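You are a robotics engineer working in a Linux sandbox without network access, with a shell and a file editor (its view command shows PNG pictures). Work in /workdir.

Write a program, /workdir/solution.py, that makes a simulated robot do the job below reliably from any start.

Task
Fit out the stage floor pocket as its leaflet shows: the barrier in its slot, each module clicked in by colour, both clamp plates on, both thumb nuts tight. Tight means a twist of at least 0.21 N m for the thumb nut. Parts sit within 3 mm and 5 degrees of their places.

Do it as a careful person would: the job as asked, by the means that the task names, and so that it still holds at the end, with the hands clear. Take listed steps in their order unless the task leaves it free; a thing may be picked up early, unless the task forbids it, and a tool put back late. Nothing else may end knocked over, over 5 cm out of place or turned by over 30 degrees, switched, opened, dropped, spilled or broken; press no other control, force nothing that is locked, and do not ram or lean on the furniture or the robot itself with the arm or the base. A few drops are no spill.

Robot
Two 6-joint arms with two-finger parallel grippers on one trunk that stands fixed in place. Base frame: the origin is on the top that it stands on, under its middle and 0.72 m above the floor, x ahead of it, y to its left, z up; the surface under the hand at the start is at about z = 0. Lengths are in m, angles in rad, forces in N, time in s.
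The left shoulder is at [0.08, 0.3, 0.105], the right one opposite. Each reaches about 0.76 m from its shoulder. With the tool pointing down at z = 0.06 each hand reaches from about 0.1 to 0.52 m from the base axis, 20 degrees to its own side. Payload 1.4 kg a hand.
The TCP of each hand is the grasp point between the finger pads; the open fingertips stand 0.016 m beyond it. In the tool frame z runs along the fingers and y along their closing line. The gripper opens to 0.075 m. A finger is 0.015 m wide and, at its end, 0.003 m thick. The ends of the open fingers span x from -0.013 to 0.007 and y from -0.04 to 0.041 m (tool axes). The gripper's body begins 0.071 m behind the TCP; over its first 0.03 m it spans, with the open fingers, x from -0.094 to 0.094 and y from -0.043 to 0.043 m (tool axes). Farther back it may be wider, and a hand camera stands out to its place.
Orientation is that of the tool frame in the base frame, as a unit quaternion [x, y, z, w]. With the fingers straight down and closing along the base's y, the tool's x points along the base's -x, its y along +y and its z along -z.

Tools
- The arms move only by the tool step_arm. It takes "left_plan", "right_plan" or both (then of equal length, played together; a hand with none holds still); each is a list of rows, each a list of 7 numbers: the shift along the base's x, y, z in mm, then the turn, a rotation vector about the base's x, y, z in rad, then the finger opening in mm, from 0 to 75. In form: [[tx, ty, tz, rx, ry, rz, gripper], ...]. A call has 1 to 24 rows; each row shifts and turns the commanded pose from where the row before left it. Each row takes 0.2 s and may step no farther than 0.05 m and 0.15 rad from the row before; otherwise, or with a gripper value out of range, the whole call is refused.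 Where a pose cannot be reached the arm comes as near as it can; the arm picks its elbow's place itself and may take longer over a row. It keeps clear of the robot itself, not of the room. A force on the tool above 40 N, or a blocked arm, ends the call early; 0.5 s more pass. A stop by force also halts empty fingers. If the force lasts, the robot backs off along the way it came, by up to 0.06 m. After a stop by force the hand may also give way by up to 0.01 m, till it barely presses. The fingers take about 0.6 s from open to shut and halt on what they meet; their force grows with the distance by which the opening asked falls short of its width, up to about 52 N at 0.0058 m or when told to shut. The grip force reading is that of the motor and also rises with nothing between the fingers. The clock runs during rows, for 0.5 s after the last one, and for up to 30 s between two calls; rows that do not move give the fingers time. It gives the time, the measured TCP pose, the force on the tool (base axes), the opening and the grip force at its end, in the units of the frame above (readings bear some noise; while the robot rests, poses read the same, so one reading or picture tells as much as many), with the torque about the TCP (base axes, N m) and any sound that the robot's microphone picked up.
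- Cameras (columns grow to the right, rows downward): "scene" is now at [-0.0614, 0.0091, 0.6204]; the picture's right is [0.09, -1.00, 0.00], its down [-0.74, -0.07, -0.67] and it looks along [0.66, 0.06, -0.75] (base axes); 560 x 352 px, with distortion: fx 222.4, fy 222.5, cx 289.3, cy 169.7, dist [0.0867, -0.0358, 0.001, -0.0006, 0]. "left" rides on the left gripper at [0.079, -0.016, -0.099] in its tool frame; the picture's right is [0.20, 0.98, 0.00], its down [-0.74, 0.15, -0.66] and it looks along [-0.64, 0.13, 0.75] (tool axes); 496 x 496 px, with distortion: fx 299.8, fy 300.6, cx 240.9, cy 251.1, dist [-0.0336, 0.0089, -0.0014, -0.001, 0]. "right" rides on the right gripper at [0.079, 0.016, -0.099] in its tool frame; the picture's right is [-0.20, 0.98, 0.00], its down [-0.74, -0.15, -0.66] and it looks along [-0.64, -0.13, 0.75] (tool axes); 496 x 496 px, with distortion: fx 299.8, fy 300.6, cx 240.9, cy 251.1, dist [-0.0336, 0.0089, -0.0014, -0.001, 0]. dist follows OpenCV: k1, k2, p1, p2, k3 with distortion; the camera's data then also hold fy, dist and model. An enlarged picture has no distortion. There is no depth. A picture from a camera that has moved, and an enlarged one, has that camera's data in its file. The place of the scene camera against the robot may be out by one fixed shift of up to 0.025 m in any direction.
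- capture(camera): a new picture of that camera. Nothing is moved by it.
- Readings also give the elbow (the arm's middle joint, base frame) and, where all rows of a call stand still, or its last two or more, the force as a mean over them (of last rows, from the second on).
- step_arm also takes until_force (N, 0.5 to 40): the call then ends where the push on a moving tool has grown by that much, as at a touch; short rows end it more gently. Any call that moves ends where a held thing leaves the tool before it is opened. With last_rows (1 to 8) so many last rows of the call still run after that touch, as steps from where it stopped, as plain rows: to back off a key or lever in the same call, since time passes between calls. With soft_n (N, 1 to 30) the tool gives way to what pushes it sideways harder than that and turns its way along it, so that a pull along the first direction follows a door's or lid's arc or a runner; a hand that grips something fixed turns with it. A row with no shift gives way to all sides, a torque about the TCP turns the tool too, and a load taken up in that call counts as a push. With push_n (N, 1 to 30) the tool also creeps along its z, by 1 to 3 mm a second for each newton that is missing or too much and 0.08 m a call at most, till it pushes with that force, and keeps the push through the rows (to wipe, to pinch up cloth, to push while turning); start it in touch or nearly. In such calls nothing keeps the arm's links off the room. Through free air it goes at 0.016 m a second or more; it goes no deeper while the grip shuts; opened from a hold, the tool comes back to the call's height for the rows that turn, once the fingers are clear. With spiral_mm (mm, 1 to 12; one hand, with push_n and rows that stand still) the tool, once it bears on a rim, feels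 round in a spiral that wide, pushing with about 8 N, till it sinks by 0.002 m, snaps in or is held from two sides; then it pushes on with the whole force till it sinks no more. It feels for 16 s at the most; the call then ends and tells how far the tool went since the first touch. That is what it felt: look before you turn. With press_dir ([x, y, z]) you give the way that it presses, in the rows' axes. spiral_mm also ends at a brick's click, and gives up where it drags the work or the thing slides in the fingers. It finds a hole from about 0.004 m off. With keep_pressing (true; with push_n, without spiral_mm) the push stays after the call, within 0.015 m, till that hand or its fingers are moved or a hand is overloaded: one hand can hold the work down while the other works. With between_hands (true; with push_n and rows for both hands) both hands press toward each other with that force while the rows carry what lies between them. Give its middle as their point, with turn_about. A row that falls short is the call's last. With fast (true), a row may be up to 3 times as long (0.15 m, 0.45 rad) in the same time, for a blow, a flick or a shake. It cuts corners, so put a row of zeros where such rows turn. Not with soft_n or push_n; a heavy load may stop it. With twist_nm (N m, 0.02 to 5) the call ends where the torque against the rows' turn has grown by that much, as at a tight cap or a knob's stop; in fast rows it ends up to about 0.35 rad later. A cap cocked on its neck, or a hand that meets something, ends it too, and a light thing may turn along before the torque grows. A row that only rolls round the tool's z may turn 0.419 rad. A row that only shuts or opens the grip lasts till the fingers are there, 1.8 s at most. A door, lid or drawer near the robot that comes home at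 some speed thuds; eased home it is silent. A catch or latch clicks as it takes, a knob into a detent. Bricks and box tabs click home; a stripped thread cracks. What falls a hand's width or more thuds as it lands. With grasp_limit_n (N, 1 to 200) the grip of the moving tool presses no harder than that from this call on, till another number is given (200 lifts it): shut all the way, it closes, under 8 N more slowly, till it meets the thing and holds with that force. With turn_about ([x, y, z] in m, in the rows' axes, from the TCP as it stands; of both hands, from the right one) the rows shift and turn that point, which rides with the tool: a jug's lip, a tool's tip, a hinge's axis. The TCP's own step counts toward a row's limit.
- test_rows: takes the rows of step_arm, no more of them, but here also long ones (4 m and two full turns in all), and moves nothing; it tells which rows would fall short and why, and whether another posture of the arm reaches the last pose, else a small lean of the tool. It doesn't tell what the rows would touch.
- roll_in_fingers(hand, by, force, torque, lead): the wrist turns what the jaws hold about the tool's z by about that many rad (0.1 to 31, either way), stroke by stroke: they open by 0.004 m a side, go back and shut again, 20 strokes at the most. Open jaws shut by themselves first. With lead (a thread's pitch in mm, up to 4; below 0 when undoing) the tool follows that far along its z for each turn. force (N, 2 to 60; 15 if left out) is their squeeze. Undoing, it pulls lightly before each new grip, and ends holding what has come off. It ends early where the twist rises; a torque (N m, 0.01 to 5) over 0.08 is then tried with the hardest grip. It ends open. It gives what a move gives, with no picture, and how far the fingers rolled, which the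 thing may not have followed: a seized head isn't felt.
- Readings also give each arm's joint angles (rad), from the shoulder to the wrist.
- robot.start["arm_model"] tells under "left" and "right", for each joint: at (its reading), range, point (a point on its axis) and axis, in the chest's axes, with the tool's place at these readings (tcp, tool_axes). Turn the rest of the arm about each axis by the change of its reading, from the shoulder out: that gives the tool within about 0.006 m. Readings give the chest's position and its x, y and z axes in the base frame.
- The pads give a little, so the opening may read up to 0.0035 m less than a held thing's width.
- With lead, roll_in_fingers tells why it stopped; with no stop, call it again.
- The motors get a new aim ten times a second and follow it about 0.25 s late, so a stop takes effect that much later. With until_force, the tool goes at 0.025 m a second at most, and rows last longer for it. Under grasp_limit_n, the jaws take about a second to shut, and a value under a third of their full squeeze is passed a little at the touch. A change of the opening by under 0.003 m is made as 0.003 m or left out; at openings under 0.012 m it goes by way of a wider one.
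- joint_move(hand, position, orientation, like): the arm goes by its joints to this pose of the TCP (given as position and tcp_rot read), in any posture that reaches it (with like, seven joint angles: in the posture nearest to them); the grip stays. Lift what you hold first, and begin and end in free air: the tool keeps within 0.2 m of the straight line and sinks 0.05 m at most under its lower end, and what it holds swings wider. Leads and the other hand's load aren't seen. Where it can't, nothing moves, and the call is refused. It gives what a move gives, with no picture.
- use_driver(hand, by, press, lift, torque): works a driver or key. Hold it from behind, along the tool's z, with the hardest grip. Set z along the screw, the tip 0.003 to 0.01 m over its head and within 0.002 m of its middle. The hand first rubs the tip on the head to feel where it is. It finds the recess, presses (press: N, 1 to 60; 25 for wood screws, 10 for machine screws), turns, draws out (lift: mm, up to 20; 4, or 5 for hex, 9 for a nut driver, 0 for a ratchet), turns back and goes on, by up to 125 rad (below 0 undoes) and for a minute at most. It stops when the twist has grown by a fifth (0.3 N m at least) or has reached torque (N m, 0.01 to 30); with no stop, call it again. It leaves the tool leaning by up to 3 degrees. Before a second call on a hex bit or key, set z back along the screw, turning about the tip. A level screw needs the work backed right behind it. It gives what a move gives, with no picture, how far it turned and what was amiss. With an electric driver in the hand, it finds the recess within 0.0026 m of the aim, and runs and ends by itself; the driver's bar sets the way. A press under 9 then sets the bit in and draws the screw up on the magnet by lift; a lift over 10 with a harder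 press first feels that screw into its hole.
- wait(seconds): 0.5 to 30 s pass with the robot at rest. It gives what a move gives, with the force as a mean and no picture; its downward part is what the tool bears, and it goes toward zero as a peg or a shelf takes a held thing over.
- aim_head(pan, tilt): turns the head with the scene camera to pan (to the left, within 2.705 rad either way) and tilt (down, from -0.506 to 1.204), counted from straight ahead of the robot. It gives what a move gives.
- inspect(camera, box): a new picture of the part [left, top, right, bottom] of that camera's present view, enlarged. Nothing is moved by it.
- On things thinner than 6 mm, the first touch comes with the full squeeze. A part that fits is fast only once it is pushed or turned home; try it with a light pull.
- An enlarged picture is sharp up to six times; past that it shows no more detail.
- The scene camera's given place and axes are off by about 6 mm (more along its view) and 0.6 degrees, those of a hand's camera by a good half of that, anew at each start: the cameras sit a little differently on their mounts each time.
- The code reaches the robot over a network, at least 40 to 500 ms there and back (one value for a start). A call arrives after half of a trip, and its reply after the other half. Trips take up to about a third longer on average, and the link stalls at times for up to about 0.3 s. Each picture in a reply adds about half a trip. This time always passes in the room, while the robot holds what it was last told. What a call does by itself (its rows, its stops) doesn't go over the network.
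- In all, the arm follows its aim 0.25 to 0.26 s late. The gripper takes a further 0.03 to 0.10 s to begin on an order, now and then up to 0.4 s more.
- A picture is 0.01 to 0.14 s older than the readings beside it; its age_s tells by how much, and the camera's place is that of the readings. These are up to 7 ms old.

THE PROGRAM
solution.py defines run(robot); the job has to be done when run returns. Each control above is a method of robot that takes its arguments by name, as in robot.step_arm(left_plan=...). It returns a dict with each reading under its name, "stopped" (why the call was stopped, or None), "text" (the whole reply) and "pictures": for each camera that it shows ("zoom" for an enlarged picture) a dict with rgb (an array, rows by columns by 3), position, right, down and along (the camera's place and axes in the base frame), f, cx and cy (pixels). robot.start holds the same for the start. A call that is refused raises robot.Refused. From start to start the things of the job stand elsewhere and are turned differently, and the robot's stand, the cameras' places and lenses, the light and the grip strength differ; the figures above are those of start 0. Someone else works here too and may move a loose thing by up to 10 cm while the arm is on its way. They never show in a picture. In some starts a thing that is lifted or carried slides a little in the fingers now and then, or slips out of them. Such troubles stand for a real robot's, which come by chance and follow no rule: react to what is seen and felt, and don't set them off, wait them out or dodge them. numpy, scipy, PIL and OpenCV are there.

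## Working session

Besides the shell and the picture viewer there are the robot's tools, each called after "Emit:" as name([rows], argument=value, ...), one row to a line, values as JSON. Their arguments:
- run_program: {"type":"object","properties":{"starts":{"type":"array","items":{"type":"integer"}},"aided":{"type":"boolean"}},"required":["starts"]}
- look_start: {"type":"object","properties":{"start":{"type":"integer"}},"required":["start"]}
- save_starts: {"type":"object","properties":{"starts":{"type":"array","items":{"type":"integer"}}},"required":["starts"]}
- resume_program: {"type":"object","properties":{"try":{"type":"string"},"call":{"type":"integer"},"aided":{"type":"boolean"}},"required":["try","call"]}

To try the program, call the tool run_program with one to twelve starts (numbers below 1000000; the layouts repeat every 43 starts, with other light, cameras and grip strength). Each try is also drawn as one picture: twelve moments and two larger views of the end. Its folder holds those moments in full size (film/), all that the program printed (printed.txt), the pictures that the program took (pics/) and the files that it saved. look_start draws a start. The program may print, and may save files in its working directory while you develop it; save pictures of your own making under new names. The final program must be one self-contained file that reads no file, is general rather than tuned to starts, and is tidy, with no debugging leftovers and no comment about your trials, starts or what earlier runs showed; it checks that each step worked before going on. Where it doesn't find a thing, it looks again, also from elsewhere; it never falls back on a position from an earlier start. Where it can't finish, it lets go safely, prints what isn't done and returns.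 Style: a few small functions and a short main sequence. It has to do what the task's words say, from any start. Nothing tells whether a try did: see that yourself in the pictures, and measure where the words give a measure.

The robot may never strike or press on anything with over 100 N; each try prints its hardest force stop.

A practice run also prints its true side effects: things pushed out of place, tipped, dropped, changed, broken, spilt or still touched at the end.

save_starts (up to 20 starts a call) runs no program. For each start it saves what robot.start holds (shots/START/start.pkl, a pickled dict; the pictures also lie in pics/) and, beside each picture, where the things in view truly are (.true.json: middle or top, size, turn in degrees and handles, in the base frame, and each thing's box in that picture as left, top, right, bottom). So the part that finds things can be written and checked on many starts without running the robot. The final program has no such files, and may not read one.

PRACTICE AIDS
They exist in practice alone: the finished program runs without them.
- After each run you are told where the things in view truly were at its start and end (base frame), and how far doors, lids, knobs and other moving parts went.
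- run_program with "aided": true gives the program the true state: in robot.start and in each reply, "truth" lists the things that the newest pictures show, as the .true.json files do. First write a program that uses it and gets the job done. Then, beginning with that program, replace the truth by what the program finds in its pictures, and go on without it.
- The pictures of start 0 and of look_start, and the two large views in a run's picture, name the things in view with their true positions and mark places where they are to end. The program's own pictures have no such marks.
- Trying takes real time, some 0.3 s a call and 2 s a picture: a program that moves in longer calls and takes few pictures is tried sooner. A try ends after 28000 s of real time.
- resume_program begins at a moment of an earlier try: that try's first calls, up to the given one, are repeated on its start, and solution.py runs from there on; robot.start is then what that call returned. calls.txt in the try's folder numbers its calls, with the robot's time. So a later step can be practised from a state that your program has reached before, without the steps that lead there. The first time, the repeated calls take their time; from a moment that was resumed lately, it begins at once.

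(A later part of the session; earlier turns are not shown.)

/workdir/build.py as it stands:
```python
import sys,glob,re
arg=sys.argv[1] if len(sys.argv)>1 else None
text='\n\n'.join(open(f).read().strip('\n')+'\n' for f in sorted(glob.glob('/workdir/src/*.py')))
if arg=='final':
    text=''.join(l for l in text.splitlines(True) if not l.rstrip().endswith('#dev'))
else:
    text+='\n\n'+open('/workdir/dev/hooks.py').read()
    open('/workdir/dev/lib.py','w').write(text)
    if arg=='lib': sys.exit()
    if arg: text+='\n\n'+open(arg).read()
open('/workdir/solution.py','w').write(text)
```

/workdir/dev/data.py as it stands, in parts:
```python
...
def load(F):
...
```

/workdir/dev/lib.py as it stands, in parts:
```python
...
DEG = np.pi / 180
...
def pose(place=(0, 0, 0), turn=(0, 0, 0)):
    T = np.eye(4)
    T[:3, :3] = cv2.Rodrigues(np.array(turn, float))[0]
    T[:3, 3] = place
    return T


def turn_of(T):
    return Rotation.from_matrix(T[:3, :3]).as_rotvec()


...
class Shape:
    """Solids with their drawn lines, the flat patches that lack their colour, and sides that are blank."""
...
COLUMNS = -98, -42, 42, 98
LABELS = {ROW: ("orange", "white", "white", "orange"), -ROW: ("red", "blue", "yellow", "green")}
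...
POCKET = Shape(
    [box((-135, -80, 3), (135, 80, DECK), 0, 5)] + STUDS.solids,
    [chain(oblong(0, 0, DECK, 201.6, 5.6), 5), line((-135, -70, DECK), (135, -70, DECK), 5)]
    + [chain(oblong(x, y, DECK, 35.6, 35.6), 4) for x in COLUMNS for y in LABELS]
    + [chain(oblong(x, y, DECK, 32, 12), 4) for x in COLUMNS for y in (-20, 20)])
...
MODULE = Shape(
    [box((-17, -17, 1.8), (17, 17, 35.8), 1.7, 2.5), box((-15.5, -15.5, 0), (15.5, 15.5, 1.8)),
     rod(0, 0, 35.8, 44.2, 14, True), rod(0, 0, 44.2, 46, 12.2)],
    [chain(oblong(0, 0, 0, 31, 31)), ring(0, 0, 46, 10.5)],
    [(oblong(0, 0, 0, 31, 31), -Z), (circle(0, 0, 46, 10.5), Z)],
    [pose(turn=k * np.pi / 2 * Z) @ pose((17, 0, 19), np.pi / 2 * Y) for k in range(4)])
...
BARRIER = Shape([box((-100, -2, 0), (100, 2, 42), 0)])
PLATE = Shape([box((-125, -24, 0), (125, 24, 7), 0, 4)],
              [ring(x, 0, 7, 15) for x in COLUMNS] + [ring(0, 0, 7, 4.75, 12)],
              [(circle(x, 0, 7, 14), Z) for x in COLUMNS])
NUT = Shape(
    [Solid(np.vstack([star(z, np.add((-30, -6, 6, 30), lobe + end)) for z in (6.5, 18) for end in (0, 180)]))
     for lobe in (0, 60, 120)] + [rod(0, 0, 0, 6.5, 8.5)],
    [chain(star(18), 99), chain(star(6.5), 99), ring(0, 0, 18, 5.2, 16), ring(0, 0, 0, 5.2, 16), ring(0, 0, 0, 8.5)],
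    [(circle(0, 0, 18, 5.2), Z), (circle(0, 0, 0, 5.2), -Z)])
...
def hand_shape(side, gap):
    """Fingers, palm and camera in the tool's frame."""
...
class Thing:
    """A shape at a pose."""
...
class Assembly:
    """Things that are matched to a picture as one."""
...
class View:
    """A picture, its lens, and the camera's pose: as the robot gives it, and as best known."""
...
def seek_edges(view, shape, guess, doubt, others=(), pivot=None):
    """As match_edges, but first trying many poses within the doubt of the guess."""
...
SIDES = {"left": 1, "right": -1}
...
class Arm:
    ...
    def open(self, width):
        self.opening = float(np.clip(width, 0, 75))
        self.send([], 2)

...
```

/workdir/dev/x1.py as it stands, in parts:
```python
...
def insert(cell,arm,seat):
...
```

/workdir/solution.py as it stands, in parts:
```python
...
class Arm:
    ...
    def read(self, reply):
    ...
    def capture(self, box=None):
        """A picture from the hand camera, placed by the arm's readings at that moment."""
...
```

```bash
cd /workdir; python3 build.py lib; cat > dev/t45.py <<'EOF'
# yaw of each nut as set on its stud (last hand picture before the strokes), in the base frame mod 60
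import sys,glob,json; sys.path.insert(0,'/workdir/dev')
from lib import *
def pic(f):
    p=json.load(open(f[:-3]+'json')); p['rgb']=cv2.imread(f)[:,:,::-1].copy(); return p
P={20:(100,-90),21:(0,-90),22:(100,-90),23:(100,-90),24:(0,-90),25:(100,-90),26:(-120,-45),27:(100,-90),28:(0,-90),29:(100,-90),30:(0,-90),31:(0,-90)}
for s in map(int,sys.argv[1:]):
    F=f'/workdir/runs/026_start{s}'; fs=sorted(glob.glob(F+'/pics/*.png'),key=lambda g:int(g.split('/')[-1].split('_')[0])); ns=[int(g.split('/')[-1].split('_')[0]) for g in fs]
    idx=[k for k in range(len(ns)) if k==len(ns)-1 or ns[k+1]-ns[k]>60][-2:]
    base=inv(pose((375 if s==26 else 380,P[s][0],0),P[s][1]*DEG*Z)); out=[]
    for k,y in zip(idx,(46,-46)):
        v=View(pic(fs[k])); v.at=base@v.given; side=SIDES['left' if 'left' in fs[k] else 'right']
        things=[Thing(POCKET,np.eye(4)),Thing(BARRIER,pose(24*Z))]+[Thing(MODULE,pose((x,r,24))) for x in COLUMNS for r in LABELS]+[Thing(PLATE,pose((0,r,60))) for r in LABELS]
        m=pose((79,-16*side,-99)); m[:3,:3]=np.array([[.2*side,.98,0],[-.74,.15*side,-.66],[-.64,.13*side,.75]]).T
        body=Thing(Shape(hand_shape(side,48).solids[:-1]),v.at@inv(m))
        f=max(seek_edges(v,Assembly(things),np.eye(4),np.array([6,6,6,.025,.025,.02])*w,[body],v.at[:3,3]) for w in (1,2,3))
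        f=max(f,seek_edges(v,Assembly(things),f.at,(3,3,3,.01,.01,.01),[body],v.at[:3,3])); v.at=inv(f.at)@v.at
        n=max(seek_edges(v,NUT,pose((0,y,75),a*DEG*Z),(1,1,1,.01,.01,.08),[]) for a in range(0,60,10))
        out.append(f'{ns[k]}: pocket {f.support:.2f} nut {n.support:.2f} yaw {(turn_of(n.at)[2]/DEG+P[s][1])%60:.0f}')
    print(s,out)
EOF
python3 dev/t45.py 20 21 22 23 24 25 26 27 28 29 30 31
```

```text
20 ['970: pocket 0.75 nut 0.92 yaw 60', '1117: pocket 0.78 nut 0.88 yaw 60']
21 ['860: pocket 0.76 nut 0.96 yaw 60', '1158: pocket 0.76 nut 0.82 yaw 60']
22 ['975: pocket 0.80 nut 0.90 yaw 60', '1292: pocket 0.75 nut 0.87 yaw 1']
23 ['965: pocket 0.82 nut 0.85 yaw 1', '1168: pocket 0.77 nut 0.89 yaw 59']
24 ['551: pocket 0.75 nut 0.89 yaw 59', '835: pocket 0.76 nut 0.91 yaw 0']
25 ['888: pocket 0.74 nut 0.85 yaw 59', '1042: pocket 0.75 nut 0.75 yaw 1']
26 ['1029: pocket 0.70 nut 0.86 yaw 45', '1179: pocket 0.81 nut 0.78 yaw 45']
27 ['811: pocket 0.64 nut 0.73 yaw 59', '985: pocket 0.75 nut 0.80 yaw 0']
28 ['806: pocket 0.68 nut 0.94 yaw 1', '1085: pocket 0.71 nut 0.91 yaw 0']
29 ['1140: pocket 0.72 nut 0.86 yaw 1', '1303: pocket 0.74 nut 0.85 yaw 60']
30 ['674: pocket 0.77 nut 0.89 yaw 60', '965: pocket 0.74 nut 0.93 yaw 59']
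31 ['1198: pocket 0.73 nut 0.87 yaw 0', '1491: pocket 0.68 nut 0.64 yaw 0']
```

```bash
cd /workdir && cmp solution.py dev/solution_026.py && echo SAME && wc -l solution.py && ls runs | tail -14 && ls runs/026_start21 && cat dev/pn.py && wc -l runs/026_start21/printed.txt runs/026_start21/calls.txt && cut -c1-200 runs/026_start21/printed.txt | head -40
```

```text
SAME
2129 solution.py
025_start97
025_start98
026_start20
026_start21
026_start22
026_start23
026_start24
026_start25
026_start26
026_start27
026_start28
026_start29
026_start30
026_start31
calls.txt
film
film.png
pics
printed.txt
solution.py
"""pn.py FOLDER callno ... -> /tmp/m.png montage of program pictures by their file numbers"""
import sys, glob, cv2, numpy as np
ims = []
for n in sys.argv[2:]:
    im = cv2.imread(glob.glob(f'/workdir/runs/{sys.argv[1]}/pics/{int(n):03d}_*.png')[0]); k = 400 / im.shape[0]; im = cv2.resize(im, None, fx=k, fy=k); c = (im.shape[1] - 400) // 2; im = im[:, max(c, 0):max(c, 0) + 400]
    im = np.ascontiguousarray(np.pad(im, ((0, 0), (0, 400 - im.shape[1]), (0, 0))))
    cv2.putText(im, n, (5, 20), 0, .7, (0, 255, 255), 2); ims.append(im)
while len(ims) % 4 and len(ims) > 4: ims.append(ims[0] * 0)
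cv2.imwrite('/tmp/m.png', np.vstack([np.hstack(ims[k:k + 4]) for k in range(0, len(ims), 4)]))
    1 runs/026_start21/printed.txt
 1215 runs/026_start21/calls.txt
 1216 total
The pocket is fitted out.
```

```bash
cd /workdir && cat dev/t45.py; grep -n "def .*nut\|twist_nm\|0\.45" solution.py
```

```text
# yaw of each nut as set on its stud (last hand picture before the strokes), in the base frame mod 60
import sys,glob,json; sys.path.insert(0,'/workdir/dev')
from lib import *
def pic(f):
    p=json.load(open(f[:-3]+'json')); p['rgb']=cv2.imread(f)[:,:,::-1].copy(); return p
P={20:(100,-90),21:(0,-90),22:(100,-90),23:(100,-90),24:(0,-90),25:(100,-90),26:(-120,-45),27:(100,-90),28:(0,-90),29:(100,-90),30:(0,-90),31:(0,-90)}
for s in map(int,sys.argv[1:]):
    F=f'/workdir/runs/026_start{s}'; fs=sorted(glob.glob(F+'/pics/*.png'),key=lambda g:int(g.split('/')[-1].split('_')[0])); ns=[int(g.split('/')[-1].split('_')[0]) for g in fs]
    idx=[k for k in range(len(ns)) if k==len(ns)-1 or ns[k+1]-ns[k]>60][-2:]
    base=inv(pose((375 if s==26 else 380,P[s][0],0),P[s][1]*DEG*Z)); out=[]
    for k,y in zip(idx,(46,-46)):
        v=View(pic(fs[k])); v.at=base@v.given; side=SIDES['left' if 'left' in fs[k] else 'right']
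        things=[Thing(POCKET,np.eye(4)),Thing(BARRIER,pose(24*Z))]+[Thing(MODULE,pose((x,r,24))) for x in COLUMNS for r in LABELS]+[Thing(PLATE,pose((0,r,60))) for r in LABELS]
        m=pose((79,-16*side,-99)); m[:3,:3]=np.array([[.2*side,.98,0],[-.74,.15*side,-.66],[-.64,.13*side,.75]]).T
        body=Thing(Shape(hand_shape(side,48).solids[:-1]),v.at@inv(m))
        f=max(seek_edges(v,Assembly(things),np.eye(4),np.array([6,6,6,.025,.025,.02])*w,[body],v.at[:3,3]) for w in (1,2,3))
        f=max(f,seek_edges(v,Assembly(things),f.at,(3,3,3,.01,.01,.01),[body],v.at[:3,3])); v.at=inv(f.at)@v.at
        n=max(seek_edges(v,NUT,pose((0,y,75),a*DEG*Z),(1,1,1,.01,.01,.08),[]) for a in range(0,60,10))
        out.append(f'{ns[k]}: pocket {f.support:.2f} nut {n.support:.2f} yaw {(turn_of(n.at)[2]/DEG+P[s][1])%60:.0f}')
    print(s,out)
1190:    if unit(view.at[:3, 3] - side[:3, 3]) @ side[:3, 2] < 0.45 or hidden(view.at[:3, 3], flat[::6], others).any():
1690:    if slid.support > max(kept.support + 0.1, 0.45):
1836:TWIST = 0.45  # N m on the thumb nuts, about twice what counts as tight
1980:def fit_nut(cell, arm, seat):
2004:def is_on_stud(cell, nut):
2013:def plan_stroke(cell, nut):
2029:def screw(cell, arm, nut, stroke):
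2042:        free = arm.go(*stroke[1:], step=30, rests=0, twist_nm=TWIST, push=-3 * Z * (count % 6 == 0))
```

```bash
cd /workdir && sed -n 1975,2129p solution.py; tail -75 runs/026_start21/calls.txt | cut -c1-230
```

```text
            return seen_seated(cell, arm, part, seat)
        swivel = -np.sign(miss[5]) * (1 + 0.3 * count) * DEG
    raise Trouble(f"the {part} does not drop over the modules")


def fit_nut(cell, arm, seat):
    """Onto the stud, then round and round until it is tight."""
    nut = arm.held
    feel_in(cell, arm, raised(seat, STUD_TOP - seat[2, 3]))
    arm.bring(raised(seat, 6), step=3, push=-3 * Z)
    let_go(arm, 18)
    nut.at, turned = raised(seat, 8), 0
    for _ in range(6):
        with contextlib.suppress(Trouble):
            arm, stroke = plan_stroke(cell, nut)
            arm.shunned.append(stroke[-1])
            for angle, tight in screw(cell, arm, nut, stroke):
                turned += angle
                if tight or turned > 2 * THREAD:
                    break
            let_go(arm, 18)
            if tight and turned > 0.7 * THREAD:
                return True
        recover(cell)
        if turned > 2 * THREAD or not is_on_stud(cell, nut):
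            return False
    raise Impasse(f"the {nut} jams on its stud")


def is_on_stud(cell, nut):
    """Whether the head camera shows the nut on its stud, wherever the pocket now stands."""
    at = nut.at
    cell.park(*cell.arms)
    cell.follow_pocket()
    view, nut.at = cell.close_up(), at
    return match_outline(view, view.votes(nut.colour), NUT, at, 10).support > 0.5


def plan_stroke(cell, nut):
    """The arm that can best turn the nut, without stretching far, and its tool's poses through one stroke."""
    others, level = obstacles(cell, nut, nut.at), nut.at @ pose(-nut.at[2, 3] * Z)
    strokes = [(arm, abs(pitch) / 5 + 900 / sweep + 2 * arm.is_parked(),
                np.array([level @ grip((0, 0, 75.5), first - angle, pitch) for angle in np.arange(0, sweep + 1, 7.5)]))
               for arm in cell.arms for sweep in (180, 120, 60) for first in range(0, 360, 60)
               for pitch in either_way(0, 8, 16, 24, 32)]
    costs = [cost + strain(arm, stroke).max() + 60 * max(0.95 - arm.solve(stroke)[:, 2].min(), 0)
             for arm, cost, stroke in strokes]
    for k in np.argsort(costs)[:np.isfinite(costs).sum()]:
        arm, _, stroke = strokes[k]
        if all(clearance(arm, arm.solve(tool), others, 48, 5) > 2 for tool in stroke[::2]):
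            return arm, stroke
    raise Trouble(f"no hand can turn the {nut}")


def screw(cell, arm, nut, stroke):
    """Turn the nut stroke by stroke; yields for each how far it went, and whether the nut now holds the twist."""
    arm.opening, stalled = 48, False
    cell.travel(arm, arm.reach(raised(stroke[0], 30)))
    if not sight_pocket(cell, arm, arm.capture()):
        raise Trouble("the pocket is not where it was seen")
    for count in itertools.count():
        arm.settle(stroke[0])
        arm.relax()
        arm.open(0)
        if abs(arm.gap - 29) > 4:
            raise Trouble(f"the fingers missed the {nut}")
        start = arm.tool()
        free = arm.go(*stroke[1:], step=30, rests=0, twist_nm=TWIST, push=-3 * Z * (count % 6 == 0))
        angle = (10 - change(start, arm.tool())[5] / DEG) % 360 - 10
        twisted = "torque grew" in str(arm.reply["stopped"])
        nut.at = turn_about(nut.at[:3, 3], -angle * DEG * Z) @ raised(nut.at, -min(angle / 288, nut.at[2, 3] - 67))
        yield angle, stalled and twisted and angle < 20
        stalled = twisted
        if norm(change(stroke[-1], arm.tool())[:2]) > 12 and free or not (free or twisted):
            raise Trouble("the hand was put off its stroke")
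        arm.relax()
        arm.open(48)
        arm.go(*stroke[max(int(angle / 7.5), 1) - 1::-1], step=30, rests=0)


# ---------------------------------------------------------------- the job

STEPS = ([("red barrier", (0, 0, FLOOR), fit_barrier)]
         + [(f"{colour} module", (x, y, FLOOR), fit_module) for y in LABELS for x, colour in zip(COLUMNS, LABELS[y])]
         + [("dark plate", (0, y, SHOULDER), fit_plate) for y in LABELS]
         + [("purple nut", (0, y, SHOULDER + 7), fit_nut) for y in LABELS])


def advance(cell, name, place, fit):
    """Take the part to its seat and fit it, or else to where it gets another grip; tells whether it is fitted."""
    part = cell.find(name, pose(place))
    try:
        arm, goal = pick(cell, part, [pose(place, 2 * np.pi * k / part.turns * Z) for k in range(part.turns)])
    except NoGrip:
        if any(arm.held for arm in cell.arms):
            raise
        draw_out(cell, part)
        return False
    cell.attempt = arm, goal @ inv(arm.grasp)
    if goal[2, 3] > STUD_TOP:
        hold_out(cell, arm, goal)
    elif not over_pocket(goal):
        lay_down(cell, arm, goal)
    elif fit(cell, arm, goal):
        part.at = part.seat = goal
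    else:
        part.lose(carry(goal, part.shape.middle))
        raise Trouble(f"the {name} is not in its seat")
    return part.seat is not None


def install(cell, name, place, fit):
    """Carry out one step of the leaflet; after trouble begin anew, by another grip if there is one."""
    troubles = 0
    for arm in cell.arms:
        arm.shunned = []
    for _ in range(32):
        cell.attempt = None
        try:
            if advance(cell, name, place, fit):
                return
        except Trouble as trouble:
            print(f"Trying again: {trouble}.")
            if cell.attempt:
                cell.attempt[0].shunned.append(cell.attempt[1])
            recover(cell)
            troubles += 1
            if troubles % 3 == 2:
                with contextlib.suppress(Trouble):
                    cell.survey()
    raise Impasse(f"the {name} could not be fitted")


def run(robot):
    cell, left = None, list(STEPS)
    try:
        cell = Cell(robot)
        for arm in cell.arms:
            arm.find_mount()
        cell.survey()
        for arm in cell.arms:
            cell.calibrate(arm)
        for part in cell.parts:
            if part.at is None:
                cell.search(part)
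        while left:
            install(cell, *left[0])
            del left[0]
        print("The pocket is fitted out.")
    except (Trouble, Impasse, robot.Refused) as trouble:
        print(f"Stopped: {trouble}. Not fitted: {', '.join(name for name, *_ in left)}.")
    if cell:
        with contextlib.suppress(Trouble, robot.Refused):
            recover(cell)
            cell.park(*cell.arms)
1141 1716.2 s step_arm
1142 1717.4 s step_arm
1143 1722.8 s step_arm
1144 1723.5 s step_arm
1145 1724.8 s step_arm
1146 1726.6 s step_arm
1147 1732.1 s step_arm
1148 1732.9 s step_arm
1149 1734.1 s step_arm
1150 1735.2 s step_arm
1151 1740.7 s step_arm
1152 1741.5 s step_arm
1153 1742.7 s step_arm
1154 1743.8 s step_arm
1155 1749.2 s step_arm
1156 1750.1 s step_arm
1157 1751.3 s step_arm
1158 1753.0 s step_arm
1159 1758.5 s step_arm
1160 1759.2 s step_arm
1161 1760.4 s step_arm
1162 1761.6 s step_arm
1163 1767.0 s step_arm
1164 1767.9 s step_arm
1165 1769.1 s step_arm
1166 1770.3 s step_arm
1167 1775.8 s step_arm
1168 1776.5 s step_arm
1169 1777.7 s step_arm
1170 1778.9 s step_arm
1171 1784.3 s step_arm
1172 1785.1 s step_arm
1173 1786.3 s step_arm
1174 1787.7 s step_arm
1175 1793.1 s step_arm
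1176 1793.9 s step_arm
1177 1795.1 s step_arm
1178 1796.3 s step_arm
1179 1801.9 s step_arm
1180 1802.7 s step_arm
1181 1803.9 s step_arm
1182 1805.1 s step_arm
1183 1810.9 s step_arm
1184 1811.7 s step_arm
1185 1812.9 s step_arm
1186 1814.1 s step_arm
1187 1819.5 s step_arm
1188 1820.3 s step_arm
1189 1821.5 s step_arm
1190 1822.9 s step_arm
1191 1830.3 s step_arm
1192 1831.1 s step_arm
1193 1832.3 s step_arm
1194 1833.5 s step_arm
1195 1838.9 s step_arm
1196 1839.7 s step_arm
1197 1840.9 s step_arm
1198 1842.1 s step_arm
1199 1848.1 s step_arm
1200 1849.3 s step_arm
1201 1850.5 s step_arm
1202 1855.1 s step_arm
1203 1856.0 s step_arm
1204 1857.2 s step_arm
1205 1859.0 s step_arm
1206 1860.3 s step_arm
1207 1861.5 s step_arm
1208 1862.7 s step_arm
1209 1864.7 s step_arm
1210 1865.9 s step_arm
1211 1867.1 s step_arm
1212 1869.1 s step_arm
1213 1869.2 s test_rows
1214 1874.6 s step_arm
1215 1878.0 s step_arm
```

```bash
cd /workdir && ls runs/026_start21/pics | grep png | sort -n | tail -14; ls runs/026_start21/film
```

```text
1115_right.png
1119_right.png
1122_right.png
1124_right.png
1126_right.png
1129_right.png
1132_right.png
1135_right.png
1137_right.png
1140_right.png
1143_right.png
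1146_right.png
1148_right.png
1158_right.png
00_0s.png
01_50s.png
02_108s.png
03_170s.png
04_268s.png
05_434s.png
06_670s.png
07_831s.png
08_1026s.png
09_1265s.png
10_1559s.png
11_1878s.png
```

View /workdir/runs/026_start21/film.png

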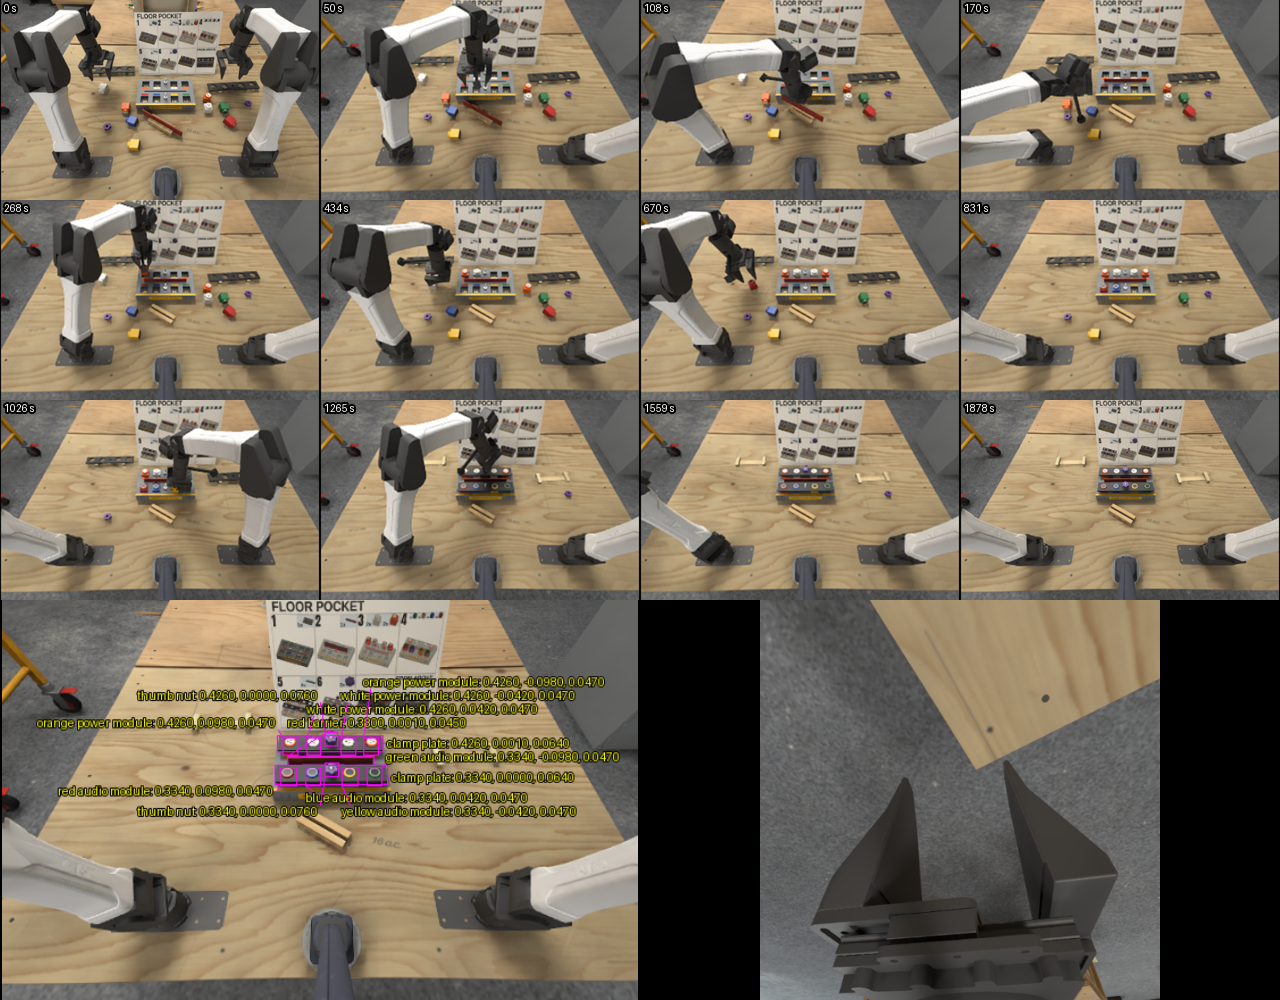

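```bash
cd /workdir && f=$(ls shots/*/pics/*scene*.true.json | head -1); python3 - <<EOF
import json
d=json.load(open("$f"))
print(type(d)); 
L=d if isinstance(d,list) else d.get('things',d)
for t in L:
    if 'nut' in json.dumps(t): print(t)
EOF
grep -n "def relax" -A14 solution.py; grep -n "def open" -A14 solution.py; grep -n "def let_go" -A16 solution.py; grep -n "    def go" -A45 solution.py; head -5 runs/026_start21/calls.txt
```

```text
<class 'dict'>
{'name': 'thumb nut', 'centre': [0.286, -0.287, 0.009], 'size': [0.031, 0.031, 0.018], 'yaw': -169.0, 'tilt': 0, 'foot_top_z': [0.0, 0.018], 'box': [387, 220, 400, 232]}
899:    def relax(self):
900-        """Stop pressing."""
901-        self.send([self.q + self.lead / 2, self.q], 1)
902-        self.lean = np.zeros(6)
903-
904-    def capture(self, box=None):
905-        """A picture from the hand camera, placed by the arm's readings at that moment."""
906-        reply = self.robot.inspect(camera=self.name, box=box) if box else self.robot.capture(camera=self.name)
907-        view = View(reply["pictures"]["zoom" if box else self.name])
908-        q = joints_for(self.side, view.given @ inv(self.given_mount))
909-        self.lead, self.q = self.lead + self.q - q, q
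910-        self.listen(reply)
911-        view.at, view.tint = self.tool() @ self.mount, self.tint
912-        return view
913-
889:    def open(self, width):
890-        self.opening = float(np.clip(width, 0, 75))
891-        self.send([], 2)
892-
893-    def lean_for(self, q, force):
894-        """How far the joints' aims must lie beyond q to press so with the fingertips, or with what they hold."""
895-        point = carry(self.grasp, self.held.tip) if self.held else 16 * Z
896-        rate = np.array([carry(self.tool(q + 1e-4 * e) - self.tool(q), point) for e in np.eye(6)]) / 1e-4
897-        return rate @ force / STIFFNESS
898-
899-    def relax(self):
900-        """Stop pressing."""
901-        self.send([self.q + self.lead / 2, self.q], 1)
902-        self.lean = np.zeros(6)
903-
1756:def let_go(arm, margin=16):
1757-    """Open the fingers and lift them clear."""
1758-    arm.relax()
1759-    if arm.held:
1760-        arm.held.at, arm.held = levelled(arm.held, arm.carried()), None
1761-    arm.open(arm.gap + margin)
1762-    arm.go(raised(arm.tool(), 45))
1763-
1764-
1765-def hold_out(cell, arm, place):
1766-    cell.travel(arm, arm.reach(place @ inv(arm.grasp)))
1767-    check_grasp(arm, arm.capture())
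1768-    arm.held.at = arm.carried()
1769-
1770-
1771-def lay_down(cell, arm, place):
1772-    part = arm.held
869:    def go(self, *tools, step=8, **options):
870-        """Move the tool in straight lines through these poses."""
871-        path = []
872-        for start, end in zip((self.tool(),) + tools, tools):
873-            path += straight(self, start, end, step)
874-        return self.follow(path, **options)
875-
876-    def settle(self, tool):
877-        """Move the tool there, and make up for what the joints' friction leaves over."""
878-        for _ in range(3):
879-            if norm(change(tool, self.tool())[:3]) > 2.5:
880-                self.go(tool)
881-
882-    def is_parked(self):
883-        return np.abs(self.q - PARKED).max() < 0.15
884-
885-    def bring(self, *places, **options):
886-        """Move what the hand holds through these poses."""
887-        return self.go(*(at @ inv(self.grasp) for at in places), **options)
888-
889-    def open(self, width):
890-        self.opening = float(np.clip(width, 0, 75))
891-        self.send([], 2)
892-
893-    def lean_for(self, q, force):
894-        """How far the joints' aims must lie beyond q to press so with the fingertips, or with what they hold."""
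895-        point = carry(self.grasp, self.held.tip) if self.held else 16 * Z
896-        rate = np.array([carry(self.tool(q + 1e-4 * e) - self.tool(q), point) for e in np.eye(6)]) / 1e-4
897-        return rate @ force / STIFFNESS
898-
899-    def relax(self):
900-        """Stop pressing."""
901-        self.send([self.q + self.lead / 2, self.q], 1)
902-        self.lean = np.zeros(6)
903-
904-    def capture(self, box=None):
905-        """A picture from the hand camera, placed by the arm's readings at that moment."""
906-        reply = self.robot.inspect(camera=self.name, box=box) if box else self.robot.capture(camera=self.name)
907-        view = View(reply["pictures"]["zoom" if box else self.name])
908-        q = joints_for(self.side, view.given @ inv(self.given_mount))
909-        self.lead, self.q = self.lead + self.q - q, q
910-        self.listen(reply)
911-        view.at, view.tint = self.tool() @ self.mount, self.tint
912-        return view
913-
914-    def body(self):
1 1.1 s aim_head
2 1.2 s capture
3 2.9 s capture
4 3.2 s capture
5 3.5 s test_rows
```

```bash
cd /workdir && cat > dev/probe_twist.py <<'EOF'
import numpy as np
from scipy.spatial.transform import Rotation as R
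def show(robot, tag, r):
    t = robot.capture(camera="right").get("truth", [])
    if isinstance(t, dict): t = t.get("things", [])
    nuts = [(n["centre"], n["yaw"]) for n in t if "nut" in n["name"] and n["centre"][0] < 0.38]
    y = R.from_quat(r["right_tcp_rot"]).as_matrix()[:, 1]
    print(tag, "hand %.1f" % np.degrees(np.arctan2(y[1], y[0])), "Mz", r["right_moment"][2], "gap", r["right_finger_gap"], r["stopped"], nuts)
def run(robot):
    show(robot, "as left", robot.start)
    show(robot, "open", robot.step_arm(right_plan=[[0,0,0,0,0,0,48]]*3))
    show(robot, "free back", robot.step_arm(right_plan=[[0,0,0,0,0,0.04,48]]*3))
    for k in range(3):
        show(robot, "free on", robot.step_arm(right_plan=[[0,0,0,0,0,-0.04,48],[0,0,0,0,0,0,48]]))
    show(robot, "shut", robot.step_arm(right_plan=[[0,0,0,0,0,0,0]]*3))
    for k in range(16):
        r = robot.step_arm(right_plan=[[0,0,0,0,0,-0.025,0],[0,0,0,0,0,0,0]])
        show(robot, "turn %d" % k, r)
        if abs(r["right_moment"][2]) > 0.9: break
EOF
cp dev/probe_twist.py solution.py
```

```text
(no output)
```

Emit:
resume_program(try="026_start21", call=1210, aided=true)

```text
start 21: the program ran to its end; ended at 1892 s after 45 calls; force stops 0; side effects: none; picture: runs/027_start21/film.png
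truly, at the start (base frame, m): red barrier middle [0.223, 0.018, 0.027], turned -122.0 degrees; clamp plate middle [0.55, 0.298, 0.02], turned -87.0 degrees; clamp plate middle [0.432, -0.343, 0.02], turned -86.0 degrees; red audio module middle [0.231, -0.28, 0.017], turned -143.0 degrees; blue audio module middle [0.236, 0.148, 0.017], turned 71.0 degrees; yellow audio module middle [0.132, 0.126, 0.017], turned 86.0 degrees; green audio module middle [0.301, -0.269, 0.017], turned -177.0 degrees; orange power module middle [0.302, 0.183, 0.017], turned -178.0 degrees; white power module middle [0.299, -0.194, 0.023], turned -87.0 degrees; white power module middle [0.419, 0.313, 0.017], turned 169.0 degrees; orange power module middle [0.356, -0.201, 0.023], turned -104.0 degrees; thumb nut middle [0.213, 0.249, 0.009], turned 153.0 degrees; thumb nut middle [0.331, -0.389, 0.009], turned 89.0 degrees; batten rest middle [0.432, -0.343, 0.008], turned -86.0 degrees; batten rest middle [0.55, 0.298, 0.008], turned -87.0 degrees; floor pocket middle [0.38, 0.0, 0.043], turned -90.0 degrees
truly, at the end (base frame, m): red barrier middle [0.38, 0.001, 0.045], turned -90.0 degrees; clamp plate middle [0.426, 0.001, 0.064], turned -90.0 degrees; clamp plate middle [0.334, 0.0, 0.064], turned -90.0 degrees; red audio module middle [0.334, 0.098, 0.047], turned 180.0 degrees; blue audio module middle [0.334, 0.042, 0.047], turned 90.0 degrees; yellow audio module middle [0.334, -0.042, 0.047], turned 0.0 degrees; green audio module middle [0.334, -0.098, 0.047], turned -90.0 degrees; orange power module middle [0.426, 0.098, 0.047], turned 179.0 degrees; white power module middle [0.426, 0.042, 0.047], turned 180.0 degrees; white power module middle [0.426, -0.042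, 0.047], turned -179.0 degrees; orange power module middle [0.426, -0.098, 0.047], turned 0.0 degrees; thumb nut middle [0.426, 0.0, 0.076], turned 163.0 degrees; thumb nut middle [0.334, 0.0, 0.076], turned 69.0 degrees; floor pocket middle [0.38, 0.0, 0.043], turned -90.0 degrees; slotted block middle [0.225, 0.017, 0.01], turned -123.0 degrees; floor pocket leaflet middle [0.626, -0.064, 0.133], turned -89.0 degrees
as left hand -151.5 Mz -0.07 gap 0.047 None [([0.334, 0.0, 0.076], 69.0)]
open hand -151.3 Mz -0.04 gap 0.047 None [([0.334, 0.0, 0.076], 69.0)]
free back hand -145.2 Mz -0.05 gap 0.047 None [([0.334, 0.0, 0.076], 69.0)]
free on hand -145.1 Mz 0.01 gap 0.047 None [([0.334, 0.0, 0.076], 69.0)]
free on hand -147.4 Mz 0.05 gap 0.047 None [([0.334, 0.0, 0.076], 69.0)]
free on hand -149.8 Mz 0.06 gap 0.047 None [([0.334, 0.0, 0.076], 69.0)]
shut hand -150.0 Mz 0.02 gap 0.0 None [([0.334, 0.0, 0.076], 69.0)]
turn 0 hand -151.1 Mz 0.05 gap 0.0 None [([0.334, 0.0, 0.076], 69.0)]
turn 1 hand -152.8 Mz 0.06 gap 0.0 None [([0.334, 0.0, 0.076], 69.0)]
turn 2 hand -154.0 Mz 0.03 gap 0.0 None [([0.334, 0.0, 0.076], 69.0)]
turn 3 hand -155.5 Mz 0.05 gap 0.0 None [([0.334, 0.0, 0.076], 69.0)]
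turn 4 hand -157.0 Mz 0.03 gap 0.0 None [([0.334, 0.0, 0.076], 69.0)]
turn 5 hand -158.3 Mz 0.05 gap 0.0 None [([0.334, 0.0, 0.076], 69.0)]
turn 6 hand -159.7 Mz 0.0 gap 0.0 None [([0.334, 0.0, 0.076], 69.0)]
turn 7 hand -161.3 Mz 0.05 gap 0.0 None [([0.334, 0.0, 0.076], 69.0)]
turn 8 hand -162.6 Mz 0.07 gap 0.0 None [([0.334, 0.0, 0.076], 69.0)]
turn 9 hand -163.7 Mz 0.07 gap 0.0 None [([0.334, 0.0, 0.076], 69.0)]
turn 10 hand -165.2 Mz 0.09 gap 0.0 None [([0.334, 0.0, 0.076], 69.0)]
turn 11 hand -166.8 Mz 0.04 gap 0.0 None [([0.334, 0.0, 0.076], 69.0)]
turn 12 hand -168.1 Mz 0.07 gap 0.0 None [([0.334, 0.0, 0.076], 69.0)]
turn 13 hand -169.6 Mz 0.08 gap 0.0 None [([0.334, 0.0, 0.076], 69.0)]
turn 14 hand -171.0 Mz 0.08 gap 0.0 None [([0.334, 0.0, 0.076], 69.0)]
turn 15 hand -172.4 Mz 0.06 gap 0.0 None [([0.334, 0.0, 0.076], 69.0)]
```

```bash
cd /workdir && cp dev/solution_026.py solution.py && cmp solution.py dev/solution_026.py && echo RESTORED
```

```text
RESTORED
```

```bash
cd /workdir && cmp solution.py dev/solution_026.py && echo SAME; ls runs/027_start21 runs/027_start21/pics | head -30; tail -52 runs/027_start21/calls.txt | head -12; f=$(ls runs/027_start21/pics/*.json | grep -v true | head -1); echo $f; cat $f | head -c 700; echo; python3 - <<'EOF'
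import glob,cv2,numpy as np
fs=sorted(glob.glob('/workdir/runs/027_start21/pics/*right.png'),key=lambda g:int(g.split('/')[-1].split('_')[0]))
print(len(fs),fs[0],fs[-1])
fs=fs[-23:]
cv2.imwrite('/tmp/m.png',np.hstack([cv2.imread(fs[k]) for k in (0,6)]))
EOF
```

```text
SAME
runs/027_start21:
calls.txt
film
film.png
pics
printed.txt
solution.py

runs/027_start21/pics:
1277_right.json
1277_right.png
1279_right.json
1279_right.png
1281_right.json
1281_right.png
1283_right.json
1283_right.png
1285_right.json
1285_right.png
1287_right.json
1287_right.png
1289_right.json
1289_right.png
1291_right.json
1291_right.png
1293_right.json
1293_right.png
1295_right.json
1295_right.png
1297_right.json
1204 1857.2 s step_arm
1205 1859.0 s step_arm
1206 1860.3 s step_arm
1207 1861.5 s step_arm
1208 1862.7 s step_arm
1209 1864.7 s step_arm
1210 1865.9 s step_arm
1211 1866.0 s capture
1212 1867.2 s step_arm
1213 1867.3 s capture
1214 1868.5 s step_arm
1215 1868.6 s capture
runs/027_start21/pics/1277_right.json
{"position": [0.3542, -0.0824, 0.2263], "right": [-0.9562, -0.2903, -0.0373], "down": [-0.2299, 0.6662, 0.7095], "along": [-0.1811, 0.6869, -0.7037], "f": 299.8, "cx": 240.9, "cy": 251.1, "fy": 300.6, "dist": [-0.0336, 0.0089, -0.0014, -0.001, 0], "model": "radial", "age_s": 0.041}
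23 /workdir/runs/027_start21/pics/1277_right.png /workdir/runs/027_start21/pics/1321_right.png
```

View /tmp/m.png

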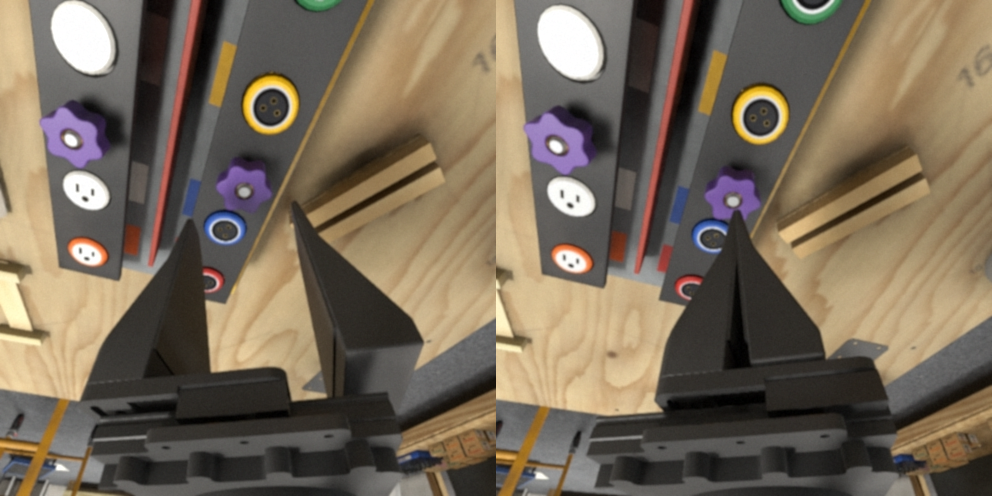

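```bash
cd /workdir && python3 - <<'EOF'
s=open('dev/probe_twist.py').read()
s=s[:s.index('def run')]+'''def run(robot):
    r = robot.start
    goal = np.array(r["right_position"]) * 1000 - [0, 0, 43]
    show(robot, "as left", r)
    for k in range(4):
        d = (goal - np.array(r["right_position"]) * 1000) * (0.8 if k == 0 else 0.7) / 4
        r = robot.step_arm(right_plan=[[*d, 0, 0, 0, 48]] * 4 + [[0, 0, 0, 0, 0, 0, 48]])
        print(r["right_position"], r["right_contact_force"], r["stopped"])
    show(robot, "free back", robot.step_arm(right_plan=[[0,0,0,0,0,0.05,48]]*4))
    for k in range(3):
        show(robot, "free on", robot.step_arm(right_plan=[[0,0,0,0,0,-0.03,48],[0,0,0,0,0,0,48]]))
    show(robot, "shut", robot.step_arm(right_plan=[[0,0,0,0,0,0,0]]*3))
    for k in range(24):
        r = robot.step_arm(right_plan=[[0,0,0,0,0,-0.02,0],[0,0,0,0,0,0,0]])
        show(robot, "turn %d" % k, r)
        if abs(r["right_moment"][2]) > 0.7: break
'''
open('dev/probe_twist.py','w').write(s)
EOF
cp dev/probe_twist.py solution.py
```

```text
(no output)
```

Emit:
resume_program(try="026_start21", call=1210, aided=true)

```text
start 21: the program ran to its end; ended at 1906 s after 63 calls; force stops 0; side effects: fp plate2 is still touched; fp nut2 is still touched; picture: runs/028_start21/film.png
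truly, at the start (base frame, m): red barrier middle [0.223, 0.018, 0.027], turned -122.0 degrees; clamp plate middle [0.55, 0.298, 0.02], turned -87.0 degrees; clamp plate middle [0.432, -0.343, 0.02], turned -86.0 degrees; red audio module middle [0.231, -0.28, 0.017], turned -143.0 degrees; blue audio module middle [0.236, 0.148, 0.017], turned 71.0 degrees; yellow audio module middle [0.132, 0.126, 0.017], turned 86.0 degrees; green audio module middle [0.301, -0.269, 0.017], turned -177.0 degrees; orange power module middle [0.302, 0.183, 0.017], turned -178.0 degrees; white power module middle [0.299, -0.194, 0.023], turned -87.0 degrees; white power module middle [0.419, 0.313, 0.017], turned 169.0 degrees; orange power module middle [0.356, -0.201, 0.023], turned -104.0 degrees; thumb nut middle [0.213, 0.249, 0.009], turned 153.0 degrees; thumb nut middle [0.331, -0.389, 0.009], turned 89.0 degrees; batten rest middle [0.432, -0.343, 0.008], turned -86.0 degrees; batten rest middle [0.55, 0.298, 0.008], turned -87.0 degrees; floor pocket middle [0.38, 0.0, 0.043], turned -90.0 degrees
truly, at the end (base frame, m): red barrier middle [0.38, 0.001, 0.045], turned -90.0 degrees; clamp plate middle [0.426, 0.001, 0.064], turned -90.0 degrees; clamp plate middle [0.334, 0.0, 0.064], turned -90.0 degrees; red audio module middle [0.334, 0.098, 0.047], turned 180.0 degrees; blue audio module middle [0.334, 0.042, 0.047], turned 90.0 degrees; yellow audio module middle [0.334, -0.042, 0.047], turned 0.0 degrees; green audio module middle [0.334, -0.098, 0.047], turned -90.0 degrees; orange power module middle [0.426, 0.098, 0.047], turned 179.0 degrees; white power module middle [0.426, 0.042, 0.047], turned 180.0 degrees; white power module middle [0.426, -0.042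, 0.047], turned -179.0 degrees; orange power module middle [0.426, -0.098, 0.047], turned 0.0 degrees; thumb nut middle [0.426, 0.0, 0.076], turned 163.0 degrees; thumb nut middle [0.334, 0.0, 0.076], turned 45.0 degrees; floor pocket middle [0.38, 0.0, 0.043], turned -90.0 degrees; slotted block middle [0.225, 0.017, 0.01], turned -123.0 degrees; floor pocket leaflet middle [0.626, -0.064, 0.133], turned -89.0 degrees
as left hand -151.5 Mz -0.07 gap 0.047 None [([0.334, 0.0, 0.076], 69.0)]
[0.3283, -0.0004, 0.0943] [5.3, 6.1, 1.8] None
[0.3296, 0.0007, 0.0938] [2.9, 4.0, 1.2] None
[0.3311, 0.0019, 0.0937] [1.5, 2.6, 2.1] None
[0.332, 0.0036, 0.0935] [1.2, 3.8, 2.2] None
free back hand -140.8 Mz -0.09 gap 0.047 None [([0.334, 0.0, 0.076], 69.0)]
free on hand -140.3 Mz 0.08 gap 0.047 None [([0.334, 0.0, 0.076], 69.0)]
free on hand -141.6 Mz 0.08 gap 0.047 None [([0.334, 0.0, 0.076], 69.0)]
free on hand -143.4 Mz 0.06 gap 0.047 None [([0.334, 0.0, 0.076], 69.0)]
shut hand -143.6 Mz 0.08 gap 0.03 None [([0.334, 0.0, 0.076], 69.0)]
turn 0 hand -143.7 Mz 0.23 gap 0.03 None [([0.334, 0.0, 0.076], 69.0)]
turn 1 hand -143.8 Mz 0.31 gap 0.03 None [([0.334, 0.0, 0.076], 69.0)]
turn 2 hand -144.5 Mz 0.27 gap 0.03 None [([0.334, 0.0, 0.076], 68.0)]
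turn 3 hand -145.5 Mz 0.31 gap 0.03 None [([0.334, 0.0, 0.076], 67.0)]
turn 4 hand -146.6 Mz 0.33 gap 0.03 None [([0.334, 0.0, 0.076], 66.0)]
turn 5 hand -148.1 Mz 0.36 gap 0.03 None [([0.334, 0.0, 0.076], 64.0)]
turn 6 hand -148.8 Mz 0.32 gap 0.03 None [([0.334, 0.0, 0.076], 64.0)]
turn 7 hand -150.2 Mz 0.4 gap 0.03 None [([0.334, 0.0, 0.076], 62.0)]
turn 8 hand -151.1 Mz 0.37 gap 0.03 None [([0.334, 0.0, 0.076], 61.0)]
turn 9 hand -152.2 Mz 0.37 gap 0.0301 None [([0.334, 0.0, 0.076], 60.0)]
turn 10 hand -152.9 Mz 0.43 gap 0.0301 None [([0.334, 0.0, 0.076], 60.0)]
turn 11 hand -154.8 Mz 0.4 gap 0.0301 None [([0.334, 0.0, 0.076], 58.0)]
turn 12 hand -155.7 Mz 0.36 gap 0.0301 None [([0.334, 0.0, 0.076], 57.0)]
turn 13 hand -156.6 Mz 0.45 gap 0.0301 None [([0.334, 0.0, 0.076], 56.0)]
turn 14 hand -157.9 Mz 0.39 gap 0.0301 None [([0.334, 0.0, 0.076], 55.0)]
turn 15 hand -158.8 Mz 0.42 gap 0.0301 None [([0.334, 0.0, 0.076], 54.0)]
turn 16 hand -160.2 Mz 0.43 gap 0.0301 None [([0.334, 0.0, 0.076], 53.0)]
turn 17 hand -160.8 Mz 0.47 gap 0.0301 None [([0.334, 0.0, 0.076], 52.0)]
turn 18 hand -162.0 Mz 0.47 gap 0.0301 None [([0.334, 0.0, 0.076], 51.0)]
turn 19 hand -163.1 Mz 0.46 gap 0.0301 None [([0.334, 0.0, 0.076], 50.0)]
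turn 20 hand -164.1 Mz 0.46 gap 0.0301 None [([0.334, 0.0, 0.076], 49.0)]
turn 21 hand -165.3 Mz 0.47 gap 0.0301 None [([0.334, 0.0, 0.076], 48.0)]
turn 22 hand -167.1 Mz 0.5 gap 0.0301 None [([0.334, 0.0, 0.076], 46.0)]
turn 23 hand -168.2 Mz 0.45 gap 0.0301 None [([0.334, 0.0, 0.076], 45.0)]
```

```bash
cd /workdir && cp dev/solution_026.py solution.py && cmp solution.py dev/solution_026.py && echo RESTORED
```

```text
RESTORED
```

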